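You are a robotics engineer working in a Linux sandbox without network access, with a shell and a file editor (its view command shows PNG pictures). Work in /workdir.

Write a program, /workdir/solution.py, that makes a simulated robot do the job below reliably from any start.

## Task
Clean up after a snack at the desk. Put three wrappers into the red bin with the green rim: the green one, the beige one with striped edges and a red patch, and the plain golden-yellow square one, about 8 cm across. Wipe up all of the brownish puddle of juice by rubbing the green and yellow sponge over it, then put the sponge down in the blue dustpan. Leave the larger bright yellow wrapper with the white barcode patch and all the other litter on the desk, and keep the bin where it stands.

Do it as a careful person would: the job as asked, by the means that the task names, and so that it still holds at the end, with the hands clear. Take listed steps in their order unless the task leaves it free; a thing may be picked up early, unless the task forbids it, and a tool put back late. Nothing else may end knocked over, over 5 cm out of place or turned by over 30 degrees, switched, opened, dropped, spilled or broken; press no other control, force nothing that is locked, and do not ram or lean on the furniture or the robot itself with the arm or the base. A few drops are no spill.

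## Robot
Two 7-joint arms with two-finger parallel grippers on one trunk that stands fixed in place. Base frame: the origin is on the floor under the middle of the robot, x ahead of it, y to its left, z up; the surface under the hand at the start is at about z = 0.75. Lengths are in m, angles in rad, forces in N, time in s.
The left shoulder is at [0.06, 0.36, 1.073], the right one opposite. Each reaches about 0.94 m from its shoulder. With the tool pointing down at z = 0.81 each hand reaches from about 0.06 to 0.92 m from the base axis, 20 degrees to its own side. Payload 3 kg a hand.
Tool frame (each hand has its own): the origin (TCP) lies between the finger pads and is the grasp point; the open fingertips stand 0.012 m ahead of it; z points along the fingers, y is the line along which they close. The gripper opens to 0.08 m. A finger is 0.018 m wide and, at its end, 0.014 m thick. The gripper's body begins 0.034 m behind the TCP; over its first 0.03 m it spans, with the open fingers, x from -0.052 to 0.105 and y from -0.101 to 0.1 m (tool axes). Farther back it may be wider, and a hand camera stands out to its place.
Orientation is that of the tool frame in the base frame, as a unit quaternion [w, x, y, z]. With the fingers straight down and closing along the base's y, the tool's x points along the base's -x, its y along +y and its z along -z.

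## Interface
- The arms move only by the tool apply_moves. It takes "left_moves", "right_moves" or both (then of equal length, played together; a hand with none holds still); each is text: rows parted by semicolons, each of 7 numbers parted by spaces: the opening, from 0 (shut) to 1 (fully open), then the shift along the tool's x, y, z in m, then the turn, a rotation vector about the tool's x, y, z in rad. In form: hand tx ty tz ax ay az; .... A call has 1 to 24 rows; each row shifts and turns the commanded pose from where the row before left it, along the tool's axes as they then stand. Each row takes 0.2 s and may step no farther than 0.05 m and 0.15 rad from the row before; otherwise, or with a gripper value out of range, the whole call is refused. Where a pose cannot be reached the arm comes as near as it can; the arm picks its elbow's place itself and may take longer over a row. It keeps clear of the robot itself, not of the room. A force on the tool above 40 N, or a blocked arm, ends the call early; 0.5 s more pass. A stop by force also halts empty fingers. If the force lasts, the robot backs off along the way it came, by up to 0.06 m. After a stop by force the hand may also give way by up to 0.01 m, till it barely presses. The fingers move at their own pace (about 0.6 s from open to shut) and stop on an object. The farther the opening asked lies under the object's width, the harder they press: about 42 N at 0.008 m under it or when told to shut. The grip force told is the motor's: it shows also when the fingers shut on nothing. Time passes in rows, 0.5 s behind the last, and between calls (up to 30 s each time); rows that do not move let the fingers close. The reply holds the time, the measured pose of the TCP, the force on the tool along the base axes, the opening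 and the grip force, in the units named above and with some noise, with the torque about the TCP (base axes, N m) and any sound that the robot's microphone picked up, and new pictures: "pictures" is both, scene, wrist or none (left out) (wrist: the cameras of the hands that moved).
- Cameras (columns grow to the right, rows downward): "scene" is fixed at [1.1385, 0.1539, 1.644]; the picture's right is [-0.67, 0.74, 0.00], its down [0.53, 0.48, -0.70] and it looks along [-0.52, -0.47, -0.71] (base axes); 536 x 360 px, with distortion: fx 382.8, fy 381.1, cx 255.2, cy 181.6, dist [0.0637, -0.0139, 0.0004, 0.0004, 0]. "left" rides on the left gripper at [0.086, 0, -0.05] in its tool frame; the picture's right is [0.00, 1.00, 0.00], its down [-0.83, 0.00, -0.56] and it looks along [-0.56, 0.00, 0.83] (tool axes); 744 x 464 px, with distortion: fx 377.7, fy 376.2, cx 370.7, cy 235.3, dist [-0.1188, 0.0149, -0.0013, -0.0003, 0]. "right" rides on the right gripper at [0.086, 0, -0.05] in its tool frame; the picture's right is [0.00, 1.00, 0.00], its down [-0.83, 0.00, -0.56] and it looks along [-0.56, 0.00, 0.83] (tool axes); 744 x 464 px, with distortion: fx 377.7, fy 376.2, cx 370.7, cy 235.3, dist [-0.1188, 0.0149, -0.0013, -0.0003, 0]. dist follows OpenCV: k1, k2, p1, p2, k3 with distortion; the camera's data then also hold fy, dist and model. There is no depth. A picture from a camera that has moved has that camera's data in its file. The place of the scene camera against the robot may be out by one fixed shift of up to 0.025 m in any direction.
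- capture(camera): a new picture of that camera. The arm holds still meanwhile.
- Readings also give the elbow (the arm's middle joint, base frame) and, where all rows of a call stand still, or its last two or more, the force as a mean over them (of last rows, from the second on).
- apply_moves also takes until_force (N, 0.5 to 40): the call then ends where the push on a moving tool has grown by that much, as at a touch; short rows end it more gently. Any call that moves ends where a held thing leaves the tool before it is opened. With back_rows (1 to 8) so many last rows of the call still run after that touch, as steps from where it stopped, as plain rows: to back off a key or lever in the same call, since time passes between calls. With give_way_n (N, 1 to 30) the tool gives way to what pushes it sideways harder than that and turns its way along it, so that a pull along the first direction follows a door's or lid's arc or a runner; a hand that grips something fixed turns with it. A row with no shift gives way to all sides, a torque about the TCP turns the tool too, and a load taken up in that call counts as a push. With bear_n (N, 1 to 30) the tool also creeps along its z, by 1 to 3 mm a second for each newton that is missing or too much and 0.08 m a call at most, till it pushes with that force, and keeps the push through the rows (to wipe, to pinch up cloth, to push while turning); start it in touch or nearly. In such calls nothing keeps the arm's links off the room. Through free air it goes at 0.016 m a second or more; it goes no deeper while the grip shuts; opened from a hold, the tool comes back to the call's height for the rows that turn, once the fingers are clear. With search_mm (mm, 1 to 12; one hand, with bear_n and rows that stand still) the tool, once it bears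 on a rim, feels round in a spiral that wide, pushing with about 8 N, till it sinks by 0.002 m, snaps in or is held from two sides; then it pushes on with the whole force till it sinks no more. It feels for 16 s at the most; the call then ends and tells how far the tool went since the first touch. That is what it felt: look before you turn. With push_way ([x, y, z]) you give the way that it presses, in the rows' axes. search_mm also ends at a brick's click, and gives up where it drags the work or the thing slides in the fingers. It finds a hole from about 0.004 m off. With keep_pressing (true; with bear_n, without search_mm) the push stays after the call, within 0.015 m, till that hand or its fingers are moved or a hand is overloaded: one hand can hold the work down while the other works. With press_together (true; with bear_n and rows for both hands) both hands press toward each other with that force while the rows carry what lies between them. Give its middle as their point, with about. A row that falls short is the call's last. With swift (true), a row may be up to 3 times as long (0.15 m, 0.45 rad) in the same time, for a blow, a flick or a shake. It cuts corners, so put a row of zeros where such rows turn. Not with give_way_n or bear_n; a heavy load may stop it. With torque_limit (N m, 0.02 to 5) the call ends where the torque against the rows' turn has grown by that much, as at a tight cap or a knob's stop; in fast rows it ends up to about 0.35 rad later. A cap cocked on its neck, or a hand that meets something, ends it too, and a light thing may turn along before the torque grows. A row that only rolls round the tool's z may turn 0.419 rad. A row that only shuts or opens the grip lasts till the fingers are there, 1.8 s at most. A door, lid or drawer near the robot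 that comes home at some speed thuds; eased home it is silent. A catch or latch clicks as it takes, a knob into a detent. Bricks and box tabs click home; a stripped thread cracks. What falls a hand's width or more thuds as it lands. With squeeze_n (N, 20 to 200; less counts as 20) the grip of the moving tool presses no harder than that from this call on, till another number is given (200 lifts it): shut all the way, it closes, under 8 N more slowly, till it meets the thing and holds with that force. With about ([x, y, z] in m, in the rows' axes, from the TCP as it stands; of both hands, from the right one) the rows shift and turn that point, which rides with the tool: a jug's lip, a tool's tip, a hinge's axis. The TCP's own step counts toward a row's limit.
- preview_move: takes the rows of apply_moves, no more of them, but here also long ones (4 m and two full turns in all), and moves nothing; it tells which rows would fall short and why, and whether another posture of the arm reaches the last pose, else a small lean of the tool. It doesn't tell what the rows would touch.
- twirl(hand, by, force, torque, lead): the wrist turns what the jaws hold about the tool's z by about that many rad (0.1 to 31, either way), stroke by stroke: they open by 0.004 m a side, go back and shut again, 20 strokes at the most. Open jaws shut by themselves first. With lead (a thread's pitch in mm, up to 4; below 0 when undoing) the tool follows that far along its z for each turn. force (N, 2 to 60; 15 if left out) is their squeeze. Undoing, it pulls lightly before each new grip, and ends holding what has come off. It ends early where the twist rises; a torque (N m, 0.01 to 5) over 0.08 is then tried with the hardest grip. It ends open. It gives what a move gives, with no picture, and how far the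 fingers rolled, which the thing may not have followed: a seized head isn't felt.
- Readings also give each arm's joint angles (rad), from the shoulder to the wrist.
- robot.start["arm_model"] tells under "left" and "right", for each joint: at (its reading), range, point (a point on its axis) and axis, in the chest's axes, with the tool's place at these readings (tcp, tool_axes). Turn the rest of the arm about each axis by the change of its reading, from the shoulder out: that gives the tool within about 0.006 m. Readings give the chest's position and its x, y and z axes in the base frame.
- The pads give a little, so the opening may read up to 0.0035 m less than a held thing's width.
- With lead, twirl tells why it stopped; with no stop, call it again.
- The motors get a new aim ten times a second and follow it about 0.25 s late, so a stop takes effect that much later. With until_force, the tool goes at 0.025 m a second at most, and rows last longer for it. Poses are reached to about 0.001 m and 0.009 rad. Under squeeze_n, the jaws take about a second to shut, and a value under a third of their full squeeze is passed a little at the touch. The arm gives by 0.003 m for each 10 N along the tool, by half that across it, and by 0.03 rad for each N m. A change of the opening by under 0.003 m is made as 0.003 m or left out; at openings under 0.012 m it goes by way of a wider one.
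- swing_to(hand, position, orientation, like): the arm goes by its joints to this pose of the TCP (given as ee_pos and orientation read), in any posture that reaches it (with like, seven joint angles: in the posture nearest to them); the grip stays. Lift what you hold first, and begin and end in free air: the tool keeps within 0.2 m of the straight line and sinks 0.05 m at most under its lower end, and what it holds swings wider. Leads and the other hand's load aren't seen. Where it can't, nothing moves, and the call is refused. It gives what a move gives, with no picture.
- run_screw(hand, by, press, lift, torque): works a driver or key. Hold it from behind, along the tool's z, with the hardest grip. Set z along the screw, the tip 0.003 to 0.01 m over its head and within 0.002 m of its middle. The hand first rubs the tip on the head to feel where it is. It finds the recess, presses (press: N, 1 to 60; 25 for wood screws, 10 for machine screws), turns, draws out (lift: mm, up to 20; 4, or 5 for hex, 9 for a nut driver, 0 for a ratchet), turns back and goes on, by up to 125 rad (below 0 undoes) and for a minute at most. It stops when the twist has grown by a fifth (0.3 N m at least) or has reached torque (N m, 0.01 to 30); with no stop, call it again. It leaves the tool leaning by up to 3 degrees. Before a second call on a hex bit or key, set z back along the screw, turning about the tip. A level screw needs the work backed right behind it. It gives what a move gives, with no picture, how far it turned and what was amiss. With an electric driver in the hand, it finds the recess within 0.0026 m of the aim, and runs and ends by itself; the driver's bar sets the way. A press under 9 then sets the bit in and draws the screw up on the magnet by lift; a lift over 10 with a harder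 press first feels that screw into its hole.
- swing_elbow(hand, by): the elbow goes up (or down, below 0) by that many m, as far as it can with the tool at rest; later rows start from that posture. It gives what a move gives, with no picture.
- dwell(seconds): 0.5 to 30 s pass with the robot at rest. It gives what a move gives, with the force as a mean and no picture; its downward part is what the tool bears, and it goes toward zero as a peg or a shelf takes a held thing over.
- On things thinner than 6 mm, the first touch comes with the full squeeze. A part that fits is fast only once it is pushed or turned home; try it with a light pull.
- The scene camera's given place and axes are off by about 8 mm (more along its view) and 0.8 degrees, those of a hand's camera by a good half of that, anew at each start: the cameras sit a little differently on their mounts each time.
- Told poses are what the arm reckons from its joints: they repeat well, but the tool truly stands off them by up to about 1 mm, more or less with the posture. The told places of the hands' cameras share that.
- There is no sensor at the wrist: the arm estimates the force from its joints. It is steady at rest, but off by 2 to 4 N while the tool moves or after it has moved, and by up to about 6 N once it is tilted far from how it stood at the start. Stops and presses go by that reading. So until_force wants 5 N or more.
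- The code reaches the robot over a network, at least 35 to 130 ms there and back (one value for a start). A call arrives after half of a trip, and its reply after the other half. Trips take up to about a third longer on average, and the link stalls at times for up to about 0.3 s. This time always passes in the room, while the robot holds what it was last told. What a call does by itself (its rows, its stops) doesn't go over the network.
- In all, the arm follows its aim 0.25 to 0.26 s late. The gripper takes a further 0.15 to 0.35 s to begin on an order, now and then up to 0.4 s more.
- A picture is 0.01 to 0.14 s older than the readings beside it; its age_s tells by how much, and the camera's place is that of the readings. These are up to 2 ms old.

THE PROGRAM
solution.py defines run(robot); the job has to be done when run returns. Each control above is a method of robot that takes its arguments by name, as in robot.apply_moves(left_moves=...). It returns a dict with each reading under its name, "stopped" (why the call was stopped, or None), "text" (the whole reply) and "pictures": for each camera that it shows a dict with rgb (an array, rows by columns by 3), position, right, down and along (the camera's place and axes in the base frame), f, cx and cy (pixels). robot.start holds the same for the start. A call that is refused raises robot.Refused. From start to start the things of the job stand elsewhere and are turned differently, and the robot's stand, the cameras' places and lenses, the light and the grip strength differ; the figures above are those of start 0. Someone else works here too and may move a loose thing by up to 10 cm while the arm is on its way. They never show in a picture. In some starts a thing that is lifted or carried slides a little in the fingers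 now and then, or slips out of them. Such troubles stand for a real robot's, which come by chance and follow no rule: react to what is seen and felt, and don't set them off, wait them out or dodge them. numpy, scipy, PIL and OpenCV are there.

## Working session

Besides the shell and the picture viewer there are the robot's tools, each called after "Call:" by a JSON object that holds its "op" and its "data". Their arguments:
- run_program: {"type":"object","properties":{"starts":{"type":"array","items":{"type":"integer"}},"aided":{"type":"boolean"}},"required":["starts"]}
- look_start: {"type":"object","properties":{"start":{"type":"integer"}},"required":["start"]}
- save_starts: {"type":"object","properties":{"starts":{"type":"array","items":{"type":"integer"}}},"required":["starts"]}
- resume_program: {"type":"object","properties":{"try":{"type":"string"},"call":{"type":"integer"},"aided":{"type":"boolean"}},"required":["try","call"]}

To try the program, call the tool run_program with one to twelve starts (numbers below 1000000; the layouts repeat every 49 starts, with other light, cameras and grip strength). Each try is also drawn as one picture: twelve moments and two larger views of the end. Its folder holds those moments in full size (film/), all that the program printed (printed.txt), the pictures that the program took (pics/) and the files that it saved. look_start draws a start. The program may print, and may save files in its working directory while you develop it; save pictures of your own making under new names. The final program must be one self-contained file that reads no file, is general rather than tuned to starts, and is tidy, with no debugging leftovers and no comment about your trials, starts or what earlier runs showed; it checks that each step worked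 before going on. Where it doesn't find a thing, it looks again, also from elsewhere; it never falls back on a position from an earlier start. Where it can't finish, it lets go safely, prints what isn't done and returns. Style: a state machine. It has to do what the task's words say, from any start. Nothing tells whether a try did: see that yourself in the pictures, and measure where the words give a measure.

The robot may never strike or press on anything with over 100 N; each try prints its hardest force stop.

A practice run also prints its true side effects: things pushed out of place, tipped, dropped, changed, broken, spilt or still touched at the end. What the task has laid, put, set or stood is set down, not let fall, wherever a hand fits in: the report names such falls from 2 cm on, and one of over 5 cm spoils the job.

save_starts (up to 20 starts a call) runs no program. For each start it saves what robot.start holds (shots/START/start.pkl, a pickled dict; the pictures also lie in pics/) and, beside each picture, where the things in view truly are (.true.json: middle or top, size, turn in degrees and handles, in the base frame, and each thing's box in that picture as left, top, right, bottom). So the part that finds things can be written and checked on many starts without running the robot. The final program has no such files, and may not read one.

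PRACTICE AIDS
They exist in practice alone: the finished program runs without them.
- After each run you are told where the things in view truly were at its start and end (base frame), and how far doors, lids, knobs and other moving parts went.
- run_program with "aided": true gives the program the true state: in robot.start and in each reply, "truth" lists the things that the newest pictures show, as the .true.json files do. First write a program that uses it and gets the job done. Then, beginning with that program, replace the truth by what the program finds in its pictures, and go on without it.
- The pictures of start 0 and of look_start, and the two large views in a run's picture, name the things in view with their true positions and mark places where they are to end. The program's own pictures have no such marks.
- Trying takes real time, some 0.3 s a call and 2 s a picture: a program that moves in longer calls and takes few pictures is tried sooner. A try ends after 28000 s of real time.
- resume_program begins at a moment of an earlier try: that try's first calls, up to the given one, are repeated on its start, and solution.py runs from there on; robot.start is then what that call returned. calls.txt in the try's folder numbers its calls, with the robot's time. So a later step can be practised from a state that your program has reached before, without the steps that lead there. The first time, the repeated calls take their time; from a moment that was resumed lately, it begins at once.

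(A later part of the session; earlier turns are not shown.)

```bash
cd /workdir/dev; cat p2_see.py
```

```text
# -------------------------------------------------------------------------------------- sight

UNSEEN, PLAIN, BARE, RED, GREEN, TEAL, YELLOW, BEIGE, BROWN, BLUE, PINK, PALE = range(12)

# Hue (degrees), saturation and brightness once the bare desk has been made white.
COLOURS = [
    (BEIGE, (25, 75), (0.13, 0.42), (0.95, 9)),
    (BEIGE, (25, 110), (0.06, 0.42), (1.25, 9)),
    (RED, (335, 372), (0.45, 1), (0.10, 9)),
    (GREEN, (85, 162), (0.24, 1), (0.15, 9)),
    (TEAL, (162, 194), (0.20, 1), (0.35, 9)),
    (YELLOW, (38, 72), (0.42, 1), (0.45, 9)),
    (BROWN, (17, 38), (0.33, 1), (0.45, 9)),
    (BLUE, (194, 230), (0.34, 1), (0.25, 9)),
    (PINK, (295, 340), (0.24, 0.6), (0.90, 9)),
]

# A chart is a picture redrawn on a level plane: its rows run along x, its columns along y.
CELL = 0.002
CHART_ORIGIN = np.array([0.1, -0.9])
CHART = CHART_ORIGIN + CELL * np.stack(np.mgrid[:600, :750], axis=-1).astype(np.float32)


def disc(radius):
    size = 2 * int(round(radius / CELL)) + 1
    return cv2.getStructuringElement(cv2.MORPH_ELLIPSE, (size, size))


def grown(mask, radius):
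    return cv2.dilate(mask.astype(np.uint8), disc(radius)) > 0


def shrunk(mask, radius):
    return cv2.erode(mask.astype(np.uint8), disc(radius)) > 0


def blobs(mask, least_area):
    """The connected parts of a chart mask, the largest first."""
    _, index, stats, _ = cv2.connectedComponentsWithStats(mask.astype(np.uint8))
    areas = stats[1:, cv2.CC_STAT_AREA] * CELL ** 2
    return [index == k + 1 for k in np.argsort(-areas) if areas[k] >= least_area]


def convex(mask):
    hull = np.zeros(mask.shape, np.uint8)
    cv2.fillConvexPoly(hull, cv2.convexHull(cv2.findNonZero(mask.astype(np.uint8))), 1)
    return hull > 0


def pixels_of(picture, local):
    """Where points, given in the camera's axes, lie in its picture."""
    k1, k2, p1, p2, k3 = (float(k) for k in picture["dist"])
    depth = np.maximum(local[..., 2], 1e-3)
    x, y = np.clip(local[..., 0] / depth, -2, 2), np.clip(local[..., 1] / depth, -2, 2)
    r2 = x * x + y * y
    scale = np.maximum(1 + r2 * (k1 + r2 * (k2 + r2 * k3)), 0.7)
    across = x * scale + 2 * p1 * x * y + p2 * (r2 + 2 * x * x)
    down = y * scale + p1 * (r2 + 2 * y * y) + 2 * p2 * x * y
    return np.stack([picture["cx"] + picture["f"] * across,
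                     picture["cy"] + picture["fy"] * down], axis=-1)


def hand_pixels(picture, points, shift):
    """Where points of the tool frame lie in the picture of a camera `shift` off its told place."""
    sine, cosine = np.sin(CAMERA_SLANT), np.cos(CAMERA_SLANT)
    axes = np.array([[0, 1, 0], [-cosine, 0, -sine], [-sine, 0, cosine]])
    return pixels_of(picture, (points - CAMERA_PLACE) @ axes.T - shift)


def find_camera_shift(picture):
    """How well the open fingers show, and how far they put the camera off its told place."""
    brightness = np.log(cv2.GaussianBlur(picture["rgb"].mean(axis=2), (0, 0), 0.8) + 1)
    outline = chain(*FINGER_OUTLINE, spacing=0.0015)
    inward = heading(bearing(np.gradient(outline, axis=0)) - np.pi / 2)[:, :2]
    shift = np.zeros(3)
    for step, count, gap in ((0.0015, 8, 0.0012), (0.0004, 5, 0.0005)):
        y, z = np.stack([outline + gap * inward, outline - gap * inward]).T
        points = np.vstack([np.stack([FINGER_SIDE + 0 * y, y * s, z], axis=-1) for s in (-1, 1)])
        offsets = step * np.arange(-count, count + 1)
        shifts = shift + np.stack(combinations(offsets, offsets, 1.6 * offsets), axis=1)
        columns, rows = hand_pixels(picture, points, shifts[:, None, None]).T
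        inside, outside = ndimage.map_coordinates(brightness, [rows, columns], order=1,
                                                  mode="nearest")
        contrast = np.clip(inside - outside, -0.3, 0.8).mean(axis=0)
        shift = shifts[contrast.argmax()]
    return contrast.max(), shift


class View:
    """One picture of a hand camera, its pixels labelled by colour."""

    def __init__(self, picture, shift, opening, load):
        self.picture = picture
        self.axes = np.array([picture[k] for k in ("right", "down", "along")], np.float32)
        self.eye = np.array(picture["position"], float) + shift @ self.axes
        self.rgb = cv2.GaussianBlur(picture["rgb"].astype(np.float32), (0, 0), 0.8) + 1
        self.free = self._free_of_hand(shift, opening, load)
        grey = self.rgb.mean(axis=2)
        spread = cv2.blur(grey ** 2, (9, 9)) - cv2.blur(grey, (9, 9)) ** 2
        self.smooth = spread < (0.05 * grey) ** 2 + 4
        self.hsv = self.labels = None
        self._lookup = {}

    def _free_of_hand(self, shift, opening, load):
        """The pixels that neither the fingers nor what they hold can cover."""
        inner = opening / 2 - 0.004
        shapes = [np.vstack([
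            corners([-0.012, side * inner, -0.012], [0.012, side * (inner + 0.022), 0.015]),
            corners([-0.012, side * inner, -0.034], [0.012, side * (inner + 0.038), -0.015])])
            for side in (-1, 1)]
        if load is not None:
            shapes.append(load.outline())
        free = np.ones(self.rgb.shape[:2], np.uint8)
        for shape in shapes:
            outline = hand_pixels(self.picture, shape, shift)
            cv2.fillConvexPoly(free, cv2.convexHull(outline.astype(np.int32)), 0)
        return free > 0

    def chart(self, image, z=DESK):
        """A pixel image redrawn on the plane at height z, 0 where the picture does not reach."""
        if z not in self._lookup:
            local = ((CHART - self.eye[:2].astype(np.float32)) @ self.axes[:, :2].T
                     + np.float32(z - self.eye[2]) * self.axes[:, 2])
            pixels = pixels_of(self.picture, local).astype(np.float32)
            pixels[local[..., 2] < 0.02] = -10
            self._lookup[z] = pixels
        if image.dtype == bool:
            return self.chart(image.astype(np.uint8), z) > 0
        return cv2.remap(image, self._lookup[z], None, cv2.INTER_NEAREST)

    def label(self, desk_colour):
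        self.hsv = cv2.cvtColor(self.rgb / np.float32(desk_colour), cv2.COLOR_RGB2HSV)
        hue, saturation, value = cv2.split(self.hsv)
        self.labels = np.full(hue.shape, PLAIN, np.uint8)
        self.labels[value > 1.25] = PALE
        self.labels[self.smooth & (saturation < 0.14) & (value > 0.68) & (value < 1.6)] = BARE
        for colour, hues, saturations, values in COLOURS:
            self.labels[((hue - hues[0]) % 360 < hues[1] - hues[0])
                        & (saturation > saturations[0]) & (saturation <= saturations[1])
                        & (value > values[0]) & (value < values[1])] = colour
        self.labels[~self.free] = UNSEEN

    def behind(self, centre, radius, bottom, top):
        """The part of the desk's chart that an upright cylinder covers or hides."""
        rays = CHART - self.eye[:2].astype(np.float32)
        to_centre = (centre[:2] - self.eye[:2]).astype(np.float32)
        first, last = ((self.eye[2] - z) / (self.eye[2] - DESK) for z in (top, bottom))
        share = np.clip(rays @ to_centre / ((rays * rays).sum(axis=2) + 1e-9), max(first, 0), last)
        return (np.linalg.norm(rays * share[..., None] - to_centre, axis=2) < radius) & (last > 0)


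class Fit:
    """Matches a model, a list of convex parts with their colours, against a chart."""

    def __init__(self, view, labels, z, seed, span):
        corner = np.maximum(((seed[:2] - span - CHART_ORIGIN) / CELL).astype(int), 0)
        size = int(2 * span / CELL)
        self.window = np.s_[corner[0]:corner[0] + size, corner[1]:corner[1] + size]
        self.origin = CHART_ORIGIN + corner * CELL
        self.labels, self.eye, self.z = labels[self.window], view.eye, z
        self.seen = self.labels != UNSEEN

    def draw(self, parts, pose):
        canvas = np.zeros(self.labels.shape, np.uint8)
        cosine, sine = np.cos(pose[2]), np.sin(pose[2])
        for points, colour in parts:
            level = points[:, :2] @ [[cosine, sine], [-sine, cosine]] + pose[:2] - self.eye[:2]
            stretch = (self.eye[2] - self.z) / np.maximum(self.eye[2] - points[:, 2:], 0.01)
            cells = (self.eye[:2] + level * stretch - self.origin)[:, ::-1] / CELL
            cv2.fillConvexPoly(canvas, cv2.convexHull(np.int32(cells * 16)), colour, shift=4)
        return canvas

    def tally(self, parts, pose):
        """How many cells agree with the model, how many are in view, and how many it has."""
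        canvas = self.draw(parts, pose)
        coloured = canvas > PLAIN
        return (np.count_nonzero(coloured & (canvas == self.labels)),
                np.count_nonzero(coloured & self.seen), np.count_nonzero(coloured))

    def cost(self, parts, pose):
        agree, in_view, _ = self.tally(parts, pose)
        return in_view - 2 * agree

    def judge(self, parts, pose):
        """The share of the model's visible part that agrees, and the share that is in view."""
        agree, in_view, whole = self.tally(parts, pose)
        return agree / max(in_view, 1), in_view / max(whole, 1)

    def best(self, parts, starts, keep=3):
        """The best pose, as x, y and yaw, that is reached from the most promising starts."""
        def refine(pose):
            simplex = np.vstack([pose, pose + np.diag([0.012, 0.012, 0.15])])
            return optimize.minimize(lambda p: self.cost(parts, p), pose, method="Nelder-Mead",
                                     options={"initial_simplex": simplex, "xatol": 1e-3,
                                              "fatol": 1, "maxfev": 150})

        starts = sorted(starts, key=lambda pose: self.cost(parts, pose))[:keep]
        return refine(min(map(refine, starts), key=lambda found: found.fun).x).x

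    def silhouette(self, parts, pose):
        mask = np.zeros(CHART.shape[:2], bool)
        mask[self.window] = self.draw(parts, pose) > 0
        return mask


@dataclass
class Sighting:
    """Where a thing was seen; `doubt` grows with the range and with how much of it was hidden."""
    centre: np.ndarray
    doubt: float
    whole: bool = True
    yaw: float = 0.0
    half: np.ndarray = None
    mask: np.ndarray = field(default=None, repr=False)


def sighting(view, centre, share_seen, **more):
    reach = np.linalg.norm(centre - view.eye)
    doubt = 0.002 + 0.012 * reach ** 2 / (view.eye[2] - centre[2]) + 0.03 * (1 - share_seen)
    return Sighting(centre, doubt, share_seen > 0.9, **more)


def starts_around(seed, offsets, yaws):
    x, y, yaw = combinations(offsets, offsets, yaws)
    return list(np.stack([seed[0] + x, seed[1] + y, yaw], axis=1))


def find_bin(view):
    if view.eye[2] < BIN_TOP + 0.07:
        return None
    labels = view.chart(view.labels, BIN_TOP)
    radii = np.hypot(*np.mgrid[-30:31, -30:31]) * 2 * CELL
    rim, mouth = (radii > BIN_MOUTH) & (radii < BIN_RIM), radii < BIN_MOUTH
    match = sum(cv2.filter2D(np.float32(labels[::2, ::2] == colour), -1, shape / shape.sum())
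                for colour, shape in ((GREEN, rim), (RED, mouth)))
    if match.max() < 0.55:
        return None
    seed = CHART[::2, ::2][np.unravel_index(match.argmax(), match.shape)]
    circles = [(0.072, DESK), (0.095, BIN_TOP - 0.028), (BIN_RIM, BIN_TOP - 0.026),
               (0.108, BIN_TOP - 0.005), (BIN_MOUTH, BIN_TOP - 0.005)]
    foot, neck, skirt, crown, inner = (ring((0, 0), r, z, 0.02) for r, z in circles)
    parts = [(np.vstack([foot, neck]), RED), (np.vstack([skirt, crown]), GREEN), (inner, RED)]
    fit = Fit(view, labels, BIN_TOP, seed, 0.16)
    pose = fit.best(parts, [np.r_[seed, 0.0]])
    agreement, share = fit.judge(parts, pose)
    if agreement < 0.7 or share < 0.35:
        return None
    return sighting(view, at_height(pose, BIN_TOP), share)


def find_tumbler(view):
    """The tall tumbler, by its pink cap."""
    if view.eye[2] < CAP_HEIGHT + 0.12:
        return None
    labels = view.chart(view.labels, CAP_HEIGHT)
    for cap in blobs(shrunk(labels == PINK, 0.006), 0.0002):
        if cap.sum() * CELL ** 2 < 0.004 and (labels[grown(cap, 0.06)] == TEAL).sum() > 40:
            share = np.mean(labels[grown(cap, 0.02)] != UNSEEN)
            return sighting(view, at_height(CHART[cap].mean(axis=0), CAP_HEIGHT), share)
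    return None


def find_rail(view):
    """The rail along the desk's back, by the straight lower edge of the reddish board above it."""
    if view.eye[2] < RAIL_TOP + 0.25:
        return None
    labels = view.chart(view.labels, RAIL_TOP)
    redness = view.chart(np.log(view.rgb[..., 0] / view.rgb[..., 1]), RAIL_TOP)
    plain = np.isin(labels, (PLAIN, BARE, BEIGE, PALE))[::2, ::2]
    points, redness = CHART[::2, ::2][plain], redness[::2, ::2][plain]
    best = (0.1, None)
    for yaw in np.linspace(-0.3, 0.3, 31):
        rows = ((points @ heading(yaw)[:2] + 0.5) / (2 * CELL)).astype(int)
        count, total = (ndimage.uniform_filter1d(np.bincount(rows, weights, 500).astype(float), 5)
                        for weights in (None, redness))
        mean = total / np.maximum(count, 1)
        step = np.where(np.minimum(count[6:], count[:-6]) > 60, mean[6:] - mean[:-6], 0)
        if step.max() > best[0]:
            edge = points[np.abs(rows - step.argmax() - 3) <= 1].mean(axis=0)
            front = at_height(edge, RAIL_TOP) - 0.042 * heading(yaw)
            best = (step.max(), sighting(view, front, 1.0, yaw=yaw))
    return best[1]


def pan_parts():
    (x, y), floor, top = PAN_HALF, DESK + PAN_FLOOR, DESK + PAN_WALL
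    sides = [np.array([[-x, s, DESK], [-x, s, DESK + 0.008], [x - 0.028, s, top], [x, s, top],
                       [x, s, DESK]]) for s in (-y, y)]
    parts = [corners([-x + PAN_LIP, -y, floor], [x, y, floor]), corners([x, -y, DESK], [x, y, top]),
             corners([x, -0.008, top - 0.019], [x + PAN_HANDLE, 0.008, top - 0.004]), *sides]
    return [(points, BLUE) for points in parts]


def find_pan(view, labels, known):
    """A view of under half of the dustpan can only bear out the place where it is known to be."""
    parts = pan_parts()
    before = [] if known is None else [np.r_[known.centre[:2], known.yaw]]
    for blob in blobs(shrunk(labels == BLUE, 0.004), 0.003)[:2]:
        seed = CHART[blob].mean(axis=0)
        fit = Fit(view, labels, DESK, seed, 0.26)
        starts = starts_around(seed, [-0.03, 0, 0.03], np.arange(0, 2 * np.pi, np.pi / 12))
        for pose, least_share in zip([fit.best(parts, starts + before, keep=6)] + before,
                                     (0.55, 0.2)):
            (agreement, share), mask = fit.judge(parts, pose), fit.silhouette(parts, pose)
            if agreement > 0.65 and share > least_share and mask[blob].mean() > 0.85:
                return sighting(view, at_height(pose, DESK), share, yaw=pose[2], mask=mask)
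    return None


def sponge_models():
    """The sponge lying green side up, green side down, and on its long edge."""
    (x, y, z), pad = SPONGE_HALF, 0.007
    top = DESK + 2 * z
    upright = [(corners([-x, -y, DESK], [x, y, top]), YELLOW),
               (corners([-x, -y, top - pad], [x, y, top]), GREEN)]
    flipped = [(corners([-x, -y, DESK], [x, y, DESK + pad]), GREEN),
               (corners([-x, -y, DESK + pad], [x, y, top]), YELLOW)]
    foam = (corners([-x, -z, DESK], [x, z - pad, DESK + 2 * y]), YELLOW)
    scourer = (corners([-x, z - pad, DESK], [x, z, DESK + 2 * y]), GREEN)
    on_edge = SPONGE_HALF[[0, 2, 1]]
    return [(upright, SPONGE_HALF), (flipped, SPONGE_HALF),
            ([foam, scourer], on_edge), ([scourer, foam], on_edge)]


def find_sponge(view, labels):
    """The sponge is the box of its size whose faces are evenly coloured, unlike crumpled foil."""
    labels = np.where((labels == BEIGE) & view.chart(view.hsv[..., 1] > 0.26), YELLOW, labels)
    coloured = np.isin(labels, (GREEN, YELLOW))
    even = coloured & view.chart(view.smooth)
    best = (0.0, None)
    for blob in blobs(shrunk(even, 0.004), 0.0005)[:3]:
        seed = CHART[blob].mean(axis=0)
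        fit = Fit(view, labels, DESK, seed, 0.14)
        under = seed + (view.eye[:2] - seed) * 2 * SPONGE_HALF[2] / (view.eye[2] - DESK)
        starts = starts_around(under, [-0.012, 0, 0.012], np.arange(0, 2 * np.pi, np.pi / 8))
        for parts, half in sponge_models():
            pose = fit.best(parts, starts, keep=2)
            (agreement, share), mask = fit.judge(parts, pose), fit.silhouette(parts, pose)
            fringe = grown(mask, 0.010) & ~grown(mask, 0.004) & (labels != UNSEEN)
            quality = agreement - 0.5 * coloured[fringe].sum() / max(fringe.sum(), 1)
            if quality > max(best[0], 0.72) and share > 0.6:
                best = (quality, sighting(view, at_height(pose, DESK + half[2]), share,
                                          yaw=pose[2], half=half, mask=mask))
            if quality > 0.85 and share > 0.6:
                return best[1]
    return best[1]


def flat_sighting(view, labels, mask):
    share = 1 - 2 * np.mean(labels[grown(mask, 0.006) & ~mask] == UNSEEN)
    centre = CHART[mask].mean(axis=0)
    centre += (view.eye[:2] - centre) * 0.005 / (view.eye[2] - DESK)
    return sighting(view, at_height(centre, DESK), share, mask=mask)


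def patches(view, labels, colours, gap):
    """Flat patches of these colours on the desk, bridged over gaps, each with its area."""
    mask = shrunk(grown(np.isin(labels, colours), gap), gap)
    for blob in map(convex, blobs(grown(shrunk(mask, 0.004), 0.004), 0.001)):
        if np.count_nonzero(labels[grown(blob, 0.03) & ~blob] == BARE) * CELL ** 2 > 0.0005:
            yield flat_sighting(view, labels, blob), blob.sum() * CELL ** 2


def find_flat_things(view, labels):
    """The wrappers and the puddle. The two yellow wrappers differ in length."""
    found = {}
    saturation, even = view.chart(view.hsv[..., 1].copy()), view.chart(view.smooth)
    for thing, area in patches(view, labels, (GREEN,), 0.006):
        if 0.0018 < area < 0.007 and thing.whole and np.mean(even[thing.mask]) < 0.4:
            found.setdefault("green wrapper", thing)
    for thing, area in patches(view, labels, (YELLOW,), 0.004):
        length = max(cv2.minAreaRect(np.float32(CHART[thing.mask]))[1])
        if length > 0.1:
            if 0.0066 < area < 0.013:
                found.setdefault("large wrapper", thing)
        elif area > 0.0024 and thing.whole and np.median(saturation[thing.mask]) > 0.6:
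            found.setdefault("golden wrapper", thing)
    for ground in ((BEIGE, PALE), (BEIGE,)):
        for thing, area in patches(view, labels, (TEAL, RED, *ground), 0.008):
            teal, red, beige = (np.mean(labels[thing.mask] == c) for c in (TEAL, RED, BEIGE))
            marks = sum((0.015 < teal < 0.4, 0.015 < red < 0.4, beige > 0.2))
            if 0.003 < area < 0.013 and marks >= 2:
                found.setdefault("beige wrapper", thing)
    for thing, area in patches(view, labels, (BROWN,), 0.002):
        if area < 0.02 and np.mean(labels[thing.mask] == BROWN) > 0.7:
            found.setdefault("puddle", thing)
    return found


def bin_contents(view, mouth):
    """The area of each colour that shows through the bin's mouth."""
    inside = level_distance(CHART, mouth) < BIN_MOUTH - 0.014
    return np.bincount(view.chart(view.labels, BIN_TOP)[inside], minlength=PALE + 1) * CELL ** 2


def juice_left(view, labels, stain):
    """Where a stain's place is still browner than the desk around it, and what was not in view."""
    visible = shrunk(labels != UNSEEN, 0.004)
    around = grown(stain.mask, 0.035) & ~grown(stain.mask, 0.012) & (labels == BARE)
    if not around.any():
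        return np.zeros_like(visible), stain.mask
    brownness = cv2.blur(view.chart(np.log(view.rgb[..., 0] / view.rgb[..., 2])), (3, 3))
    film = (brownness > np.median(brownness[around]) + 0.04) & visible & grown(stain.mask, 0.012)
    return grown(shrunk(film, 0.004), 0.004), stain.mask & ~visible


class Scene:
    """What is known of the desk, kept up to date from every picture."""

    def __init__(self):
        self.things = {}
        self.bare = np.zeros(CHART.shape[:2], bool)
        self.desk_colour, self.rails = {}, []
        self.camera_fits = {side: [(0.3, np.zeros(3))] for side in ("left", "right")}

    def take_in(self, side, picture, opening, load=None):
        """Reads a picture; returns the view and the things that it shows."""
        if opening > FULL_OPENING - 0.001:
            self.camera_fits[side].append(find_camera_shift(picture))
        _, shift = max(self.camera_fits[side], key=lambda fit: fit[0])
        view = View(picture, shift, opening, load)
        view.label(self._desk_colour(side, view))
        seen = {}
        self._note(seen, "bin", find_bin(view))
        self._note(seen, "tumbler", find_tumbler(view))
        if load is None:
            self._note_rail(find_rail(view))
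        labels = self.desk_chart(view)
        self._note(seen, "dustpan", find_pan(view, labels, self.things.get("dustpan")))
        if load is None:
            self._take_in_small_things(view, labels, seen)
        return view, seen

    def _take_in_small_things(self, view, labels, seen):
        """Only with an empty hand: a load could be taken for something on the desk."""
        self.bare |= shrunk(labels == BARE, 0.01)
        self._note(seen, "sponge", find_sponge(view, labels))
        if "sponge" in seen:
            labels[grown(seen["sponge"].mask, 0.004)] = PLAIN
        large = self.things.get("large wrapper")
        for name, thing in find_flat_things(view, labels).items():
            on_large = large is not None and level_distance(thing.centre, large.centre) < 0.045
            if not (name == "golden wrapper" and on_large):
                self._note(seen, name, thing)

    def _desk_colour(self, side, view):
        """The colour of the bare desk in this picture, which stands for the light's colour."""
        colours = view.chart(view.rgb)
        usable = view.chart(view.smooth & view.free)
        if not self.bare.any():
            usable &= level_distance(CHART, view.eye + 0.25 * heading(0.0)) < 0.25
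        else:
            usable &= self.bare
        if side in self.desk_colour:
            ratio = np.log(colours[usable] / self.desk_colour[side])
            usable[usable] = (np.ptp(ratio, axis=1) < 0.25) & (np.abs(ratio[:, 1]) < 0.6)
        if usable.sum() * CELL ** 2 > 0.004:
            colour = np.median(colours[usable], axis=0)
            self.desk_colour.setdefault(side, colour)
            return colour
        return self.desk_colour.get(side, np.median(view.rgb[view.smooth], axis=0))

    def _note(self, seen, name, thing):
        """A sighting replaces the older one if it is surer, or if the thing has moved."""
        if thing is None:
            return
        seen[name], old = thing, self.things.get(name)
        if (old is None or thing.doubt <= old.doubt
                or old.doubt + thing.doubt < level_distance(old.centre, thing.centre) < 0.2):
            self.things[name] = thing

    def _note_rail(self, rail):
        """The rail cannot move, so the median of its sightings counts."""
        if rail is not None:
            self.rails.append(rail)
            self.rails.sort(key=lambda seen: seen.centre @ heading(seen.yaw))
            self.things["rail"] = self.rails[(len(self.rails) - 1) // 2]

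    def bare_now(self):
        """The part of the desk that was seen bare and that nothing has come to lie on since."""
        masks = [thing.mask for thing in self.things.values() if thing.mask is not None]
        return self.bare & ~np.any(masks, axis=0)

    def desk_chart(self, view):
        """The colour labels on the desk's plane, without what the tall things hide."""
        labels = view.chart(view.labels)
        for name, *cylinder in (("bin", 0.088, DESK, BIN_TOP), ("bin", 0.101, DESK + 0.08, BIN_TOP),
                                ("bin", BIN_RIM + 0.006, BIN_TOP - 0.035, BIN_TOP),
                                ("tumbler", 0.07, DESK, CAP_HEIGHT + 0.04)):
            if name in self.things:
                labels[view.behind(self.things[name].centre, *cylinder)] = UNSEEN
        if "rail" in self.things:
            rail = self.things["rail"]
            ahead = heading(rail.yaw)[:2]
            gap = (rail.centre[:2] - view.eye[:2]) @ ahead
            stretch = (view.eye[2] - DESK) / max(view.eye[2] - DESK - 0.057, 0.01)
            labels[(CHART - view.eye[:2]) @ ahead > min(gap * stretch, gap + 0.1)] = UNSEEN
        return labels
```

```bash
cd /workdir/dev; cat p9_dev.py ed.py brief.sh; cat /tmp/q1.py; cat offline.py; ls /workdir; ls /workdir/runs 2>/dev/null | tail -30
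```

```text
# ======================= development logging (not part of the final file) =======================
import json as _json, time as _time, traceback as _tb
_log = open('log.txt', 'w')
def _say(*a):
    print(*a, file=_log, flush=True)
_NM = {'bin':'red bin','sponge':'sponge','green wrapper':'pea snack wrapper','golden wrapper':'toffee wrapper','beige wrapper':'cake wrapper','dustpan':'desk dustpan','tumbler':'pink star cap','large wrapper':'wafer wrapper'}
_T = {}; _job = []; _calls = [0]; _now = [0.0]
def _f(v, d=3): return '[' + ' '.join(f'{x:.{d}f}' for x in np.ravel(v)) + ']'
def _truth(rep):
    t = rep.get('truth')
    if t is None: return
    if isinstance(t, dict) and 'things' in t: t = t['things']
    for x in t:
        old = _T.get(x['name'])
        held = _job and any(a.load is not None and _NM[a.load.name] == x['name'] for a in _job[0].arms)
        if old is not None and not held and np.linalg.norm(np.subtract(old['centre'], x['centre'])) > 0.003:
            _say('      TRUTH', x['name'], _f(old['centre']), '->', _f(x['centre']))
        _T[x['name']] = x
class _Robot:
    def __init__(s, r): s.r = r; s.start = r.start; s.Refused = r.Refused; _truth(r.start)
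    def apply_moves(s, **kw):
        _calls[0] += 1
        rep = s.r.apply_moves(**kw); _truth(rep); _now[0] = rep['time']
        side = 'left' if 'left_moves' in kw else 'right'
        job = _job[0]; arm = job.arms[side == 'left']
        old, arm.reading = arm.reading, rep
        pts = travelling(arm, job.scene, 0).points; P = arm.kinematics.forward(arm.read('joint angles'))
        Q, _ = arm.kinematics.solve(arm.pose[None])
        opts = {k: v for k, v in kw.items() if k not in ('pictures', side + '_moves')}
        _say('   #%d t%.1f %s n%d' % (_calls[0], rep['time'], side[0], kw[side + '_moves'].count(';') + 1), _f(arm.pose), 'F', _f(arm.read('ft_force'), 0), 'w%.4f g%.0f' % (arm.read('gripper_width'), arm.read('grasp_force')),
             'clr %.0f/%.0f/%.0f' % tuple(1000 * min(0.099, c[0]) for c in (hand_clearance(arm.pose[None], arm.opening, pts), link_clearance(P, pts), link_clearance(Q, pts))),
             'q', _f(arm.read('joint angles'), 1), opts or '', (rep['stopped'] or '').replace('the force on the tool ','').split('(the read')[0].split('; the comm')[0].replace(' (%s hand)'%side,'').replace('changed by as much as was asked','touch'), *[l for l in rep['text'].split('\n') if 'sound' in l or 'short' in l])
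        arm.reading = old
        return rep
    def capture(s, **kw):
        _calls[0] += 1
        rep = s.r.capture(**kw); _truth(rep); return rep
    def __getattr__(s, name):
        def call(**kw):
            _calls[0] += 1; rep = getattr(s.r, name)(**kw); _say('   #%d' % _calls[0], name, kw, rep.get('stopped')); return rep
        return call
_take_in = Scene.take_in
def _logged_take_in(self, side, picture, opening, load=None):
    view, seen = _take_in(self, side, picture, opening, load)
    out = ['rail%.3f' % self.things['rail'].centre[0]] if 'rail' in self.things else []
    for n, t in seen.items():
        e = ''
        if _NM.get(n) in _T:
            c = np.array(_T[_NM[n]]['centre'])
            if n == 'dustpan': c = c - 0.05 * heading(np.radians(_T[_NM[n]]['yaw']))
            e = ' e%.0f' % (1000 * level_distance(c, t.centre))
        out.append('%s%s%s%s' % (n.split()[0], _f(t.centre[:2]), e, '' if t.whole else ' part'))
    _say('  LOOK #%d' % _calls[0], side, 'eye', _f(view.eye, 2), '|', ', '.join(out))
    return view, seen
Scene.take_in = _logged_take_in
def _wrap_plan(name):
    f = globals()[name]
    def g(arm, *a, **k):
        t = _time.process_time(); p = f(arm, *a, **k)
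        if not (name == 'plan_stow' and a[3][0] != a[3][1]): _say('  %s %s cost %.1f' % (name, arm.side[0], p.cost), _f(p.pose), {k: round(float(v), 3) for k, v in p.values.items()}, '%.1fs' % (_time.process_time() - t))
        return p
    globals()[name] = g
for _n in [n for n in list(globals()) if n.startswith('plan_')]: _wrap_plan(_n)
def _wrap_state(name):
    f = getattr(Cleanup, name)
    def g(self):
        if name != 'choose': _say(name.upper(), self.job, 't%.0f' % _now[0])
        try:
            return f(self)
        except Exception as e:
            _say('!! TROUBLE', name, repr(e)); raise
        finally:
            if getattr(self, 'debug', None) is not None: _say('  DEBUG', self.debug); self.debug = None
    setattr(Cleanup, name, g)
for _s in State:
    if _s is not State.DONE: _wrap_state(_s.name.lower())
def run(robot):
    job = Cleanup(_Robot(robot)); _job.append(job)
    job.run()
    print('t=%.0f calls=%d cpu=%.0f' % (_now[0], _calls[0], _time.process_time()))
def sub(p,*pairs):
    p='/workdir/dev/'+p; s=open(p).read()
    for a,b in pairs:
        assert s.count(a)==1,(p,a,s.count(a))
        s=s.replace(a,b)
    open(p,'w').write(s)
#!/bin/bash
# usage: brief.sh 019
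for s in /workdir/runs/$1_*; do echo "== $(basename $s) L$(( ${s##*start} % 49 )) $(tail -1 $s/printed.txt)"; python3 - $s/log.txt <<'P'
import sys,re
L=open(sys.argv[1]).read().split('\n')
for i,l in enumerate(L):
    if l.startswith('!!'): print('  ',i+1,l[:150])
    elif 'TRUTH' in l and 'ring' not in l:
        v=[float(x) for x in re.findall(r'-?\d+\.\d+',l)]
        d=((v[0]-v[3])**2+(v[1]-v[4])**2)**.5
        if (d>0.025 and v[2]<0.87) or ('wrapper' not in l and 'sponge' not in l) or 'wafer' in l: print('  ',i+1,l.strip()[:110])
    elif 'passed its' in l or 'left the tool' in l and 'squeeze_n' not in l or 'thud' in l and 'n2' not in l: print('  ',i+1,re.sub(r' q \[.*?\]','',l.strip())[:170])
    else:
        m=re.search(r'clr (-?\d+)/(-?\d+)/',l)
        if m and min(int(m[1]),int(m[2]))<0 and not ('0.77' in l and 'w0.0[0-3]' not in l and int(m[1])>-10): print('  ',i+1,re.sub(r' q \[.*?\]','',l.strip())[:130])
P
done
import sys,glob,re,pickle; sys.path.insert(0,'dev')
from k import *
np.set_printoptions(suppress=True,precision=2,linewidth=170)
st=pickle.load(open('shots/0/start.pkl','rb')); K={s[0]:Kinematics(st,s) for s in ('left','right')}
print(K['r'].low,K['r'].high)
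rows=[]
for f in sorted(glob.glob('runs/02[012]*/log.txt')+glob.glob('runs/019*/log.txt')):
    state=''
    for l in open(f):
        if re.match('[A-Z]',l): state=l.split()[0]
        m=re.match(r'   #(\d+) t\S+ r n\d+ \[(.*?)\].* q \[(.*?)\]',l)
        if m: rows.append((f[5:18],state,int(m[1]),np.array(m[2].split(),float),np.array(m[3].split(),float)))
P=np.array([r[3] for r in rows]); Q=np.array([r[4] for r in rows]); M,s=K['r'].solve(P); M=M.angles
print(len(P),'real q6 pct',np.percentile(Q[:,5],[0,1,5,25,50]),'|q5|',np.percentile(abs(Q[:,4]),[50,90,99,100]))
seen=set()
for i in np.argsort(Q[:,5]):
    r=rows[i]
    if Q[i,5]>0.25: break
    if (r[0],r[1]) in seen: continue
    seen.add((r[0],r[1])); print(r[0],r[1][:9],r[2],P[i],Q[i],M[i])
import sys,os,time,pickle; sys.path.insert(0,'dev'); os.system('dev/build.sh')
from k import *; import layouts
L=layouts.table()
class R: start=pickle.load(open('shots/0/start.pkl','rb'))
class FakeArm(Arm):
    pose=None
def rect(c,yaw,h):
    d=(CHART-np.array(c[:2]))@turned(UP*yaw)[:2,:2]; return (np.abs(d)<h).all(-1)
def wafer(k):
    import cam
    sc=Scene(); sc.take_in('right',cam.load(f'shots/{k}/pics/000_right.png'),0.08)
    if k==6: return np.array([0.67,-0.093])
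    c=sc.things['large wrapper'].centre if 'large wrapper' in sc.things else np.array([0.42,-0.393])
    return np.array([min((0.42,0.47,0.52),key=lambda v:abs(v-c[0])),min((-0.393,-0.443),key=lambda v:abs(v-c[1]))])
if not os.path.exists('dev/wafer.pkl'): pickle.dump({k:wafer(k) for k in range(49)},open('dev/wafer.pkl','wb'))
W=pickle.load(open('dev/wafer.pkl','rb'))
def scene_of(k):
    T=L[k]; sc=Scene(); w=W[k]; t=sc.things
    t['bin']=Sighting(at_height(T['red bin']['centre'],BIN_TOP),0)
    t['tumbler']=Sighting(at_height(w+[0.508,0.309],CAP_HEIGHT),0)
    t['rail']=Sighting(at_height(w+[0.487,0],RAIL_TOP),0)
    y=np.radians(T['desk dustpan']['yaw']); t['dustpan']=Sighting(at_height(T['desk dustpan']['centre'],DESK)-0.05*heading(y),0,yaw=y)
    co=np.array(T['sponge']['corners']); d=max([co[1]-co[0],co[2]-co[1]],key=lambda v:np.linalg.norm(v[:2]))
    t['sponge']=Sighting(np.array(T['sponge']['centre']),0,yaw=bearing(d),half=SPONGE_HALF,mask=rect(T['sponge']['centre'],bearing(d),[0.046,0.031]))
    for n,m,h in (('green wrapper','pea snack wrapper',(0.036,0.03)),('beige wrapper','cake wrapper',(0.058,0.038)),('golden wrapper','toffee wrapper',(0.031,0.037))):
        t[n]=Sighting(at_height(T[m]['centre'],DESK),0,mask=rect(T[m]['centre'],np.radians(T[m]['yaw']),h))
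    t['large wrapper']=Sighting(at_height(w,DESK),0,mask=rect(w,-0.6,(0.07,0.04)))
    p=w+[-0.074,0.158]; t['puddle']=Sighting(at_height(p,DESK),0,mask=(((CHART-p)/[0.034,0.044])**2).sum(-1)<1)
    sc.bare=(CHART[...,1]<w[1]+0.448)&(CHART[...,1]>w[1]+0.08)&(CHART[...,0]>w[0]-0.2)&(CHART[...,0]<w[0]+0.25)
    return sc
def clr(arm,plan,sc,op=0.08,but=None):
    pts=obstacles(sc,but); P,s=arm.kinematics.solve(plan.pose[None])
    return '%.0f/%.0f'%(1000*min(.099,hand_clearance(plan.pose[None],op,pts)[0]),1000*min(.099,link_clearance(P,pts)[0]))
def fmt(plan): return '%.1f('%plan.cost+' '.join('%s%.0f'%(k[:2],v*(1000 if k in 'x y z ahead aside offset'.split() and abs(v)<0.051 else 100)) for k,v in plan.values.items())+')'
if __name__=='__main__':
  for k in [int(a) for a in sys.argv[2:]] or range(49):
    sc=scene_of(k); arms=[FakeArm(R,'right'),FakeArm(R,'left')]
    for a in arms: a.pose=a.rest
    t=time.time(); out='%2d'%k
    if 'w' in sys.argv[1]:
      for a in arms:
        p=plan_pinch(a,sc,sc.things['beige wrapper']); out+=' %s %s %s'%(a.side[0],fmt(p),clr(a,p,sc))
        if a.side=='left' or k==6: p=plan_drop(a,sc,np.array([0,0,0.02])); out+=' drop %.1f'%p.cost
        if p.cost<3 and a.side=='right': break
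    if 's' in sys.argv[1]:
        a=arms[0]; S=[plan_stow(a,sc,SPONGE_HALF,l,GRIP_OFFSETS) for l in GRIP_LEANS]; out+=' stows '+' '.join('%.0f'%min(99,p.cost) for p in S)
        g=plan_sponge_grip(a,sc,sc.things['sponge'],S); out+=' grip %s sk%.0f %s'%(fmt(g),100*wrapped(g.pose[3]-sc.things['sponge'].yaw,np.pi),clr(a,g,sc,but='sponge'))
        p=plan_stow(a,sc,SPONGE_HALF,g.values['lean'],[g.values['offset']]*2); out+=' then %s %s'%(fmt(p),clr(a,p,sc,0.074,'sponge'))
    print(out,'%.1fs'%(time.time()-t),flush=True)
dev
pics
runs
shots
solution.py
start0
view
019_start1497
019_start1498
019_start1512
019_start1515
020_start1479
020_start1512
021_start1962
021_start1963
021_start1965
021_start1967
021_start1968
021_start1970
021_start1972
021_start1973
021_start1975
021_start1976
021_start1977
021_start1978
022_start1961
022_start1966
022_start1971
022_start1974
022_start1980
022_start1981
022_start1982
022_start1985
022_start1987
022_start1988
022_start1991
022_start1996
```

```bash
cd /workdir; cp -r dev dev_backup_$(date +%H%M) 2>/dev/null; mv dev_backup_* /tmp/; grep -n -A60 '^TAKE_SPONGE' runs/022_start1988/log.txt | cut -c1-210 | head -75
```

```text
92:TAKE_SPONGE puddle t108
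93-  plan_look r cost 0.6 [0.802 -0.454 1.039 0.018 -0.098 -0.041] {'ahead': -0.099, 'aside': -0.04, 'further': 1.04} 0.3s
94-   #55 t111.1 r n8 [0.802 -0.454 1.039 0.014 -0.100 -0.041] F [-0 2 -1] w0.0799 g0 clr 99/99/99 q [-0.1 0.8 0.0 0.9 -0.1 1.5 -0.1]  
95-  LOOK #56 right eye [0.72 -0.45 1.09] | rail0.949, dustpan[0.914 -0.467]
96-  plan_look r cost 0.1 [0.413 -0.224 1.021 0.224 -0.487 -0.112] {'ahead': -0.5, 'aside': -0.001, 'further': 0.995} 0.3s
97-   #57 t115.7 r n13 [0.413 -0.224 1.021 0.226 -0.492 -0.115] F [0 -0 -0] w0.0799 g0 clr 99/99/99 q [0.1 -0.1 0.2 2.3 0.1 1.5 0.1]  
98-  LOOK #58 right eye [0.36 -0.24 1.10] | rail0.949, sponge[0.567 -0.175], large[0.464 -0.386], puddle[0.399 -0.230]
99-  plan_sponge_grip r cost 0.7 [0.566 -0.176 0.776 1.430 0.133 0.304] {'lean': 0.319, 'offset': 0.005, 'roll': -0.089} 0.3s
100-  plan_hover r cost 0.3 [0.546 -0.172 0.884 1.430 0.133 0.304] {'x': -0.02, 'y': 0.003, 'z': 0.108} 0.2s
101-   #59 t124.1 r n16 [0.547 -0.172 0.885 1.429 0.136 0.307] F [-1 0 -1] w0.0799 g0 clr 28/99/99 q [0.1 0.2 0.3 2.4 0.6 0.3 -1.6]  
102-  LOOK #60 right eye [0.53 -0.27 0.90] | rail0.949, sponge[0.569 -0.175]
103-  plan_sponge_grip r cost 0.8 [0.569 -0.179 0.776 1.429 0.147 0.303] {'lean': 0.32, 'offset': 0.004, 'roll': -0.103} 0.3s
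104-   #61 t126.3 r n5 [0.569 -0.179 0.801 1.432 0.148 0.299] F [-1 1 -1] w0.0799 g0 clr 2/99/99 q [0.0 0.5 0.3 2.3 0.6 0.2 -1.8]  
105-   #62 t128.3 r n7 [0.569 -0.180 0.776 1.432 0.148 0.299] F [-1 0 -1] w0.0799 g0 clr -9/99/99 q [0.0 0.5 0.4 2.3 0.7 0.1 -1.8] {'until_force': 5} 
106-   #63 t130.4 r n2 [0.569 -0.179 0.778 1.424 0.151 0.308] F [-0 2 1] w0.0348 g9 clr 0/99/99 q [-0.0 0.5 0.4 2.3 0.7 0.1 -1.8] {'squeeze_n': 200} stopped in row 2: the held thing left the tool
107-   #64 t131.3 r n2 [0.569 -0.179 0.778 1.424 0.151 0.308] F [0 2 0] w0.0344 g9 clr 0/99/99 q [-0.0 0.5 0.4 2.3 0.7 0.1 -1.8] {'squeeze_n': 200} 
108-   #65 t132.3 r n2 [0.569 -0.179 0.803 1.421 0.153 0.306] F [-1 1 -2] w0.0340 g8 clr 14/99/99 q [0.0 0.5 0.4 2.3 0.7 0.1 -1.8]  
109-WIPE puddle t132
110-  plan_wipe r cost 0.7 [0.398 -0.234 0.776 1.376 0.062 0.314] {} 0.3s
111-   #66 t135.0 r n9 [0.399 -0.235 0.801 1.381 0.063 0.315] F [0 1 -2] w0.0340 g8 clr 57/99/99 q [-0.5 0.2 0.9 2.8 1.2 0.1 -2.2]  
112-   #67 t137.3 r n9 [0.398 -0.233 0.774 1.374 0.067 0.315] F [-0 1 3] w0.0344 g10 clr 36/99/99 q [-0.5 0.5 0.9 2.7 1.3 -0.1 -2.4] {'until_force': 12} 
113-   #68 t142.7 r n24 [0.403 -0.217 0.773 1.373 0.063 0.306] F [3 -0 4] w0.0344 g9 clr 36/99/99 q [-0.5 0.5 0.9 2.7 1.2 -0.1 -2.2]  
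114-   #69 t148.0 r n24 [0.399 -0.216 0.771 1.374 0.052 0.320] F [-4 1 4] w0.0344 g9 clr 33/99/99 q [-0.4 0.5 0.9 2.7 1.3 -0.1 -2.3]  
115-   #70 t153.4 r n24 [0.404 -0.216 0.774 1.377 0.072 0.314] F [1 1 3] w0.0344 g9 clr 35/99/99 q [-0.5 0.5 0.9 2.7 1.2 -0.1 -2.3]  
116-   #71 t158.8 r n24 [0.400 -0.216 0.772 1.379 0.062 0.314] F [-3 1 2] w0.0344 g9 clr 34/99/99 q [-0.6 0.7 1.1 2.5 1.8 -0.3 -2.9]  
117-   #72 t159.7 r n2 [0.400 -0.216 0.797 1.379 0.056 0.314] F [-1 1 -2] w0.0340 g9 clr 56/99/99 q [-0.7 0.7 1.2 2.5 1.9 -0.4 -3.1]  
118-CHECK_PUDDLE puddle t160
119-  plan_look r cost 0.1 [0.464 -0.195 0.873 0.505 -0.183 -0.100] {'ahead': -0.209, 'aside': 0.002, 'further': 0.998} 0.2s
120-   #73 t162.5 r n11 [0.428 -0.207 0.831 0.975 -0.044 0.131] F [-1 1 -1] w0.0340 g9 clr 99/91/99 q [-0.2 0.5 0.6 2.1 2.9 -0.6 -3.5]   right hand out of reach, approached as far as the arm can: row 6 (row 6: 
121-   #74 t163.5 r n6 [0.429 -0.206 0.835 0.937 -0.037 0.113] F [-0 2 0] w0.0340 g9 clr 99/95/99 q [-0.2 0.5 0.6 2.1 2.9 -0.6 -3.5]   right hand out of reach, approached as far as the arm can: row 1 (row 1: jo
122-   #75 t164.2 r n6 [0.429 -0.207 0.835 0.922 -0.034 0.113] F [-0 1 0] w0.0340 g8 clr 99/95/99 q [-0.2 0.5 0.6 2.1 2.9 -0.6 -3.5]   right hand out of reach, approached as far as the arm can: row 1 (row 1: jo
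123-!! TROUBLE check_puddle Trouble('the arm fell short')
124-RECOVER puddle t164
125-   #76 t165.3 r n2 [0.427 -0.207 0.849 0.924 -0.014 0.114] F [-1 2 -1] w0.0340 g8 clr 99/99/99 q [-0.2 0.5 0.6 2.2 2.9 -0.6 -3.5]  
126-WIPE puddle t165
127-  plan_wipe r cost 0.8 [0.398 -0.234 0.776 1.376 0.062 0.314] {} 0.3s
128-   #77 t167.4 r n6 [0.398 -0.233 0.802 1.373 0.048 0.312] F [0 2 -2] w0.0340 g8 clr 59/99/99 q [-0.7 0.6 1.0 2.4 2.5 -0.3 -3.7]  
129-   #78 t170.6 r n12 [0.399 -0.234 0.772 1.371 0.063 0.313] F [1 -0 6] w0.0348 g10 clr 34/99/99 q [-0.6 0.6 1.0 2.5 2.1 -0.2 -3.3] {'until_force': 12} 
130-   #79 t175.9 r n24 [0.403 -0.217 0.771 1.381 0.062 0.312] F [2 -1 6] w0.0344 g10 clr 33/99/99 q [-0.5 0.6 1.0 2.5 2.0 -0.2 -3.1]  
131-   #80 t181.3 r n24 [0.398 -0.216 0.770 1.373 0.058 0.312] F [-3 1 4] w0.0344 g9 clr 32/99/99 q [-0.5 0.6 1.0 2.5 2.0 -0.2 -3.1]  
132-   #81 t186.8 r n24 [0.404 -0.217 0.772 1.374 0.068 0.313] F [1 1 4] w0.0344 g10 clr 33/99/99 q [-0.6 0.7 1.0 2.5 1.8 -0.3 -2.9]  
133-   #82 t192.4 r n24 [0.400 -0.216 0.770 1.376 0.058 0.315] F [-2 1 6] w0.0344 g10 clr 32/99/99 q [-0.6 0.7 1.1 2.5 1.7 -0.3 -2.9]  
134-   #83 t193.3 r n2 [0.402 -0.216 0.795 1.376 0.059 0.314] F [-1 1 -3] w0.0340 g8 clr 53/99/99 q [-0.7 0.7 1.2 2.5 1.9 -0.4 -3.0]  
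135-CHECK_PUDDLE puddle t193
136-  plan_look r cost 0.0 [0.433 -0.164 0.873 1.088 -0.093 -0.191] {'ahead': -0.212, 'aside': -0.006, 'further': 1.001} 0.3s
137-   #84 t195.1 r n7 [0.417 -0.188 0.835 1.225 -0.018 0.051] F [-0 1 -2] w0.0340 g8 clr 99/99/99 q [0.0 0.5 0.5 2.2 2.8 -0.6 -3.6]   right hand out of reach, approached as far as the arm can: row 4 (row 4: jo
138-   #85 t195.8 r n4 [0.417 -0.189 0.835 1.225 -0.020 0.052] F [-0 1 -2] w0.0340 g8 clr 99/99/99 q [0.0 0.5 0.5 2.2 2.8 -0.6 -3.6]   right hand out of reach, approached as far as the arm can: row 1 (row 1: jo
139-   #86 t196.6 r n4 [0.417 -0.189 0.835 1.225 -0.020 0.052] F [-0 1 -2] w0.0340 g8 clr 99/99/99 q [0.0 0.5 0.5 2.2 2.8 -0.6 -3.6]   right hand out of reach, approached as far as the arm can: row 1 (row 1: jo
140-!! TROUBLE check_puddle Trouble('the arm fell short')
141-RECOVER puddle t197
142-   #87 t197.5 r n2 [0.416 -0.189 0.841 1.227 -0.015 0.060] F [-0 2 -1] w0.0340 g8 clr 99/99/99 q [-0.0 0.5 0.5 2.2 2.8 -0.6 -3.7]   right hand out of reach, approached as far as the arm can: row 2 (row 2: j
143-   #88 t198.3 r n1 [0.416 -0.189 0.843 1.225 -0.009 0.055] F [0 0 -2] w0.0340 g8 clr 99/99/99 q [-0.0 0.5 0.5 2.2 2.8 -0.6 -3.6]   right hand out of reach, approached as far as the arm can: row 1 (row 1: jo
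144-   #89 t199.0 r n1 [0.415 -0.189 0.845 1.225 -0.009 0.055] F [-0 -0 -2] w0.0340 g8 clr 99/99/99 q [-0.0 0.5 0.5 2.2 2.8 -0.6 -3.6]   right hand out of reach, approached as far as the arm can: row 1 (row 1: 
145-WIPE puddle t199
146-  plan_wipe r cost 0.7 [0.398 -0.234 0.776 1.376 0.062 0.314] {} 0.4s
147-   #90 t200.8 r n4 [0.398 -0.234 0.800 1.371 0.073 0.317] F [0 2 -1] w0.0340 g8 clr 58/99/99 q [-0.7 0.6 1.0 2.4 2.5 -0.3 -3.7]  
148-   #91 t203.5 r n11 [0.399 -0.235 0.772 1.377 0.060 0.313] F [-0 2 6] w0.0344 g10 clr 35/99/99 q [-0.6 0.6 0.9 2.5 2.1 -0.2 -3.3] {'until_force': 12} 
149-   #92 t208.9 r n24 [0.403 -0.217 0.771 1.377 0.063 0.312] F [3 -0 5] w0.0344 g9 clr 33/99/99 q [-0.5 0.6 1.0 2.5 1.9 -0.3 -3.1]  
150-   #93 t214.2 r n24 [0.399 -0.215 0.770 1.379 0.053 0.317] F [-3 1 6] w0.0344 g9 clr 32/99/99 q [-0.6 0.7 1.0 2.5 1.9 -0.3 -3.0]  
151-   #94 t219.6 r n24 [0.404 -0.217 0.771 1.374 0.069 0.312] F [2 -1 5] w0.0344 g10 clr 33/99/99 q [-0.6 0.7 1.0 2.5 1.8 -0.3 -2.9]  
152-   #95 t224.9 r n24 [0.399 -0.215 0.771 1.374 0.058 0.315] F [-4 0 4] w0.0344 g10 clr 33/99/99 q [-0.6 0.7 1.1 2.5 1.8 -0.3 -2.9]  
```

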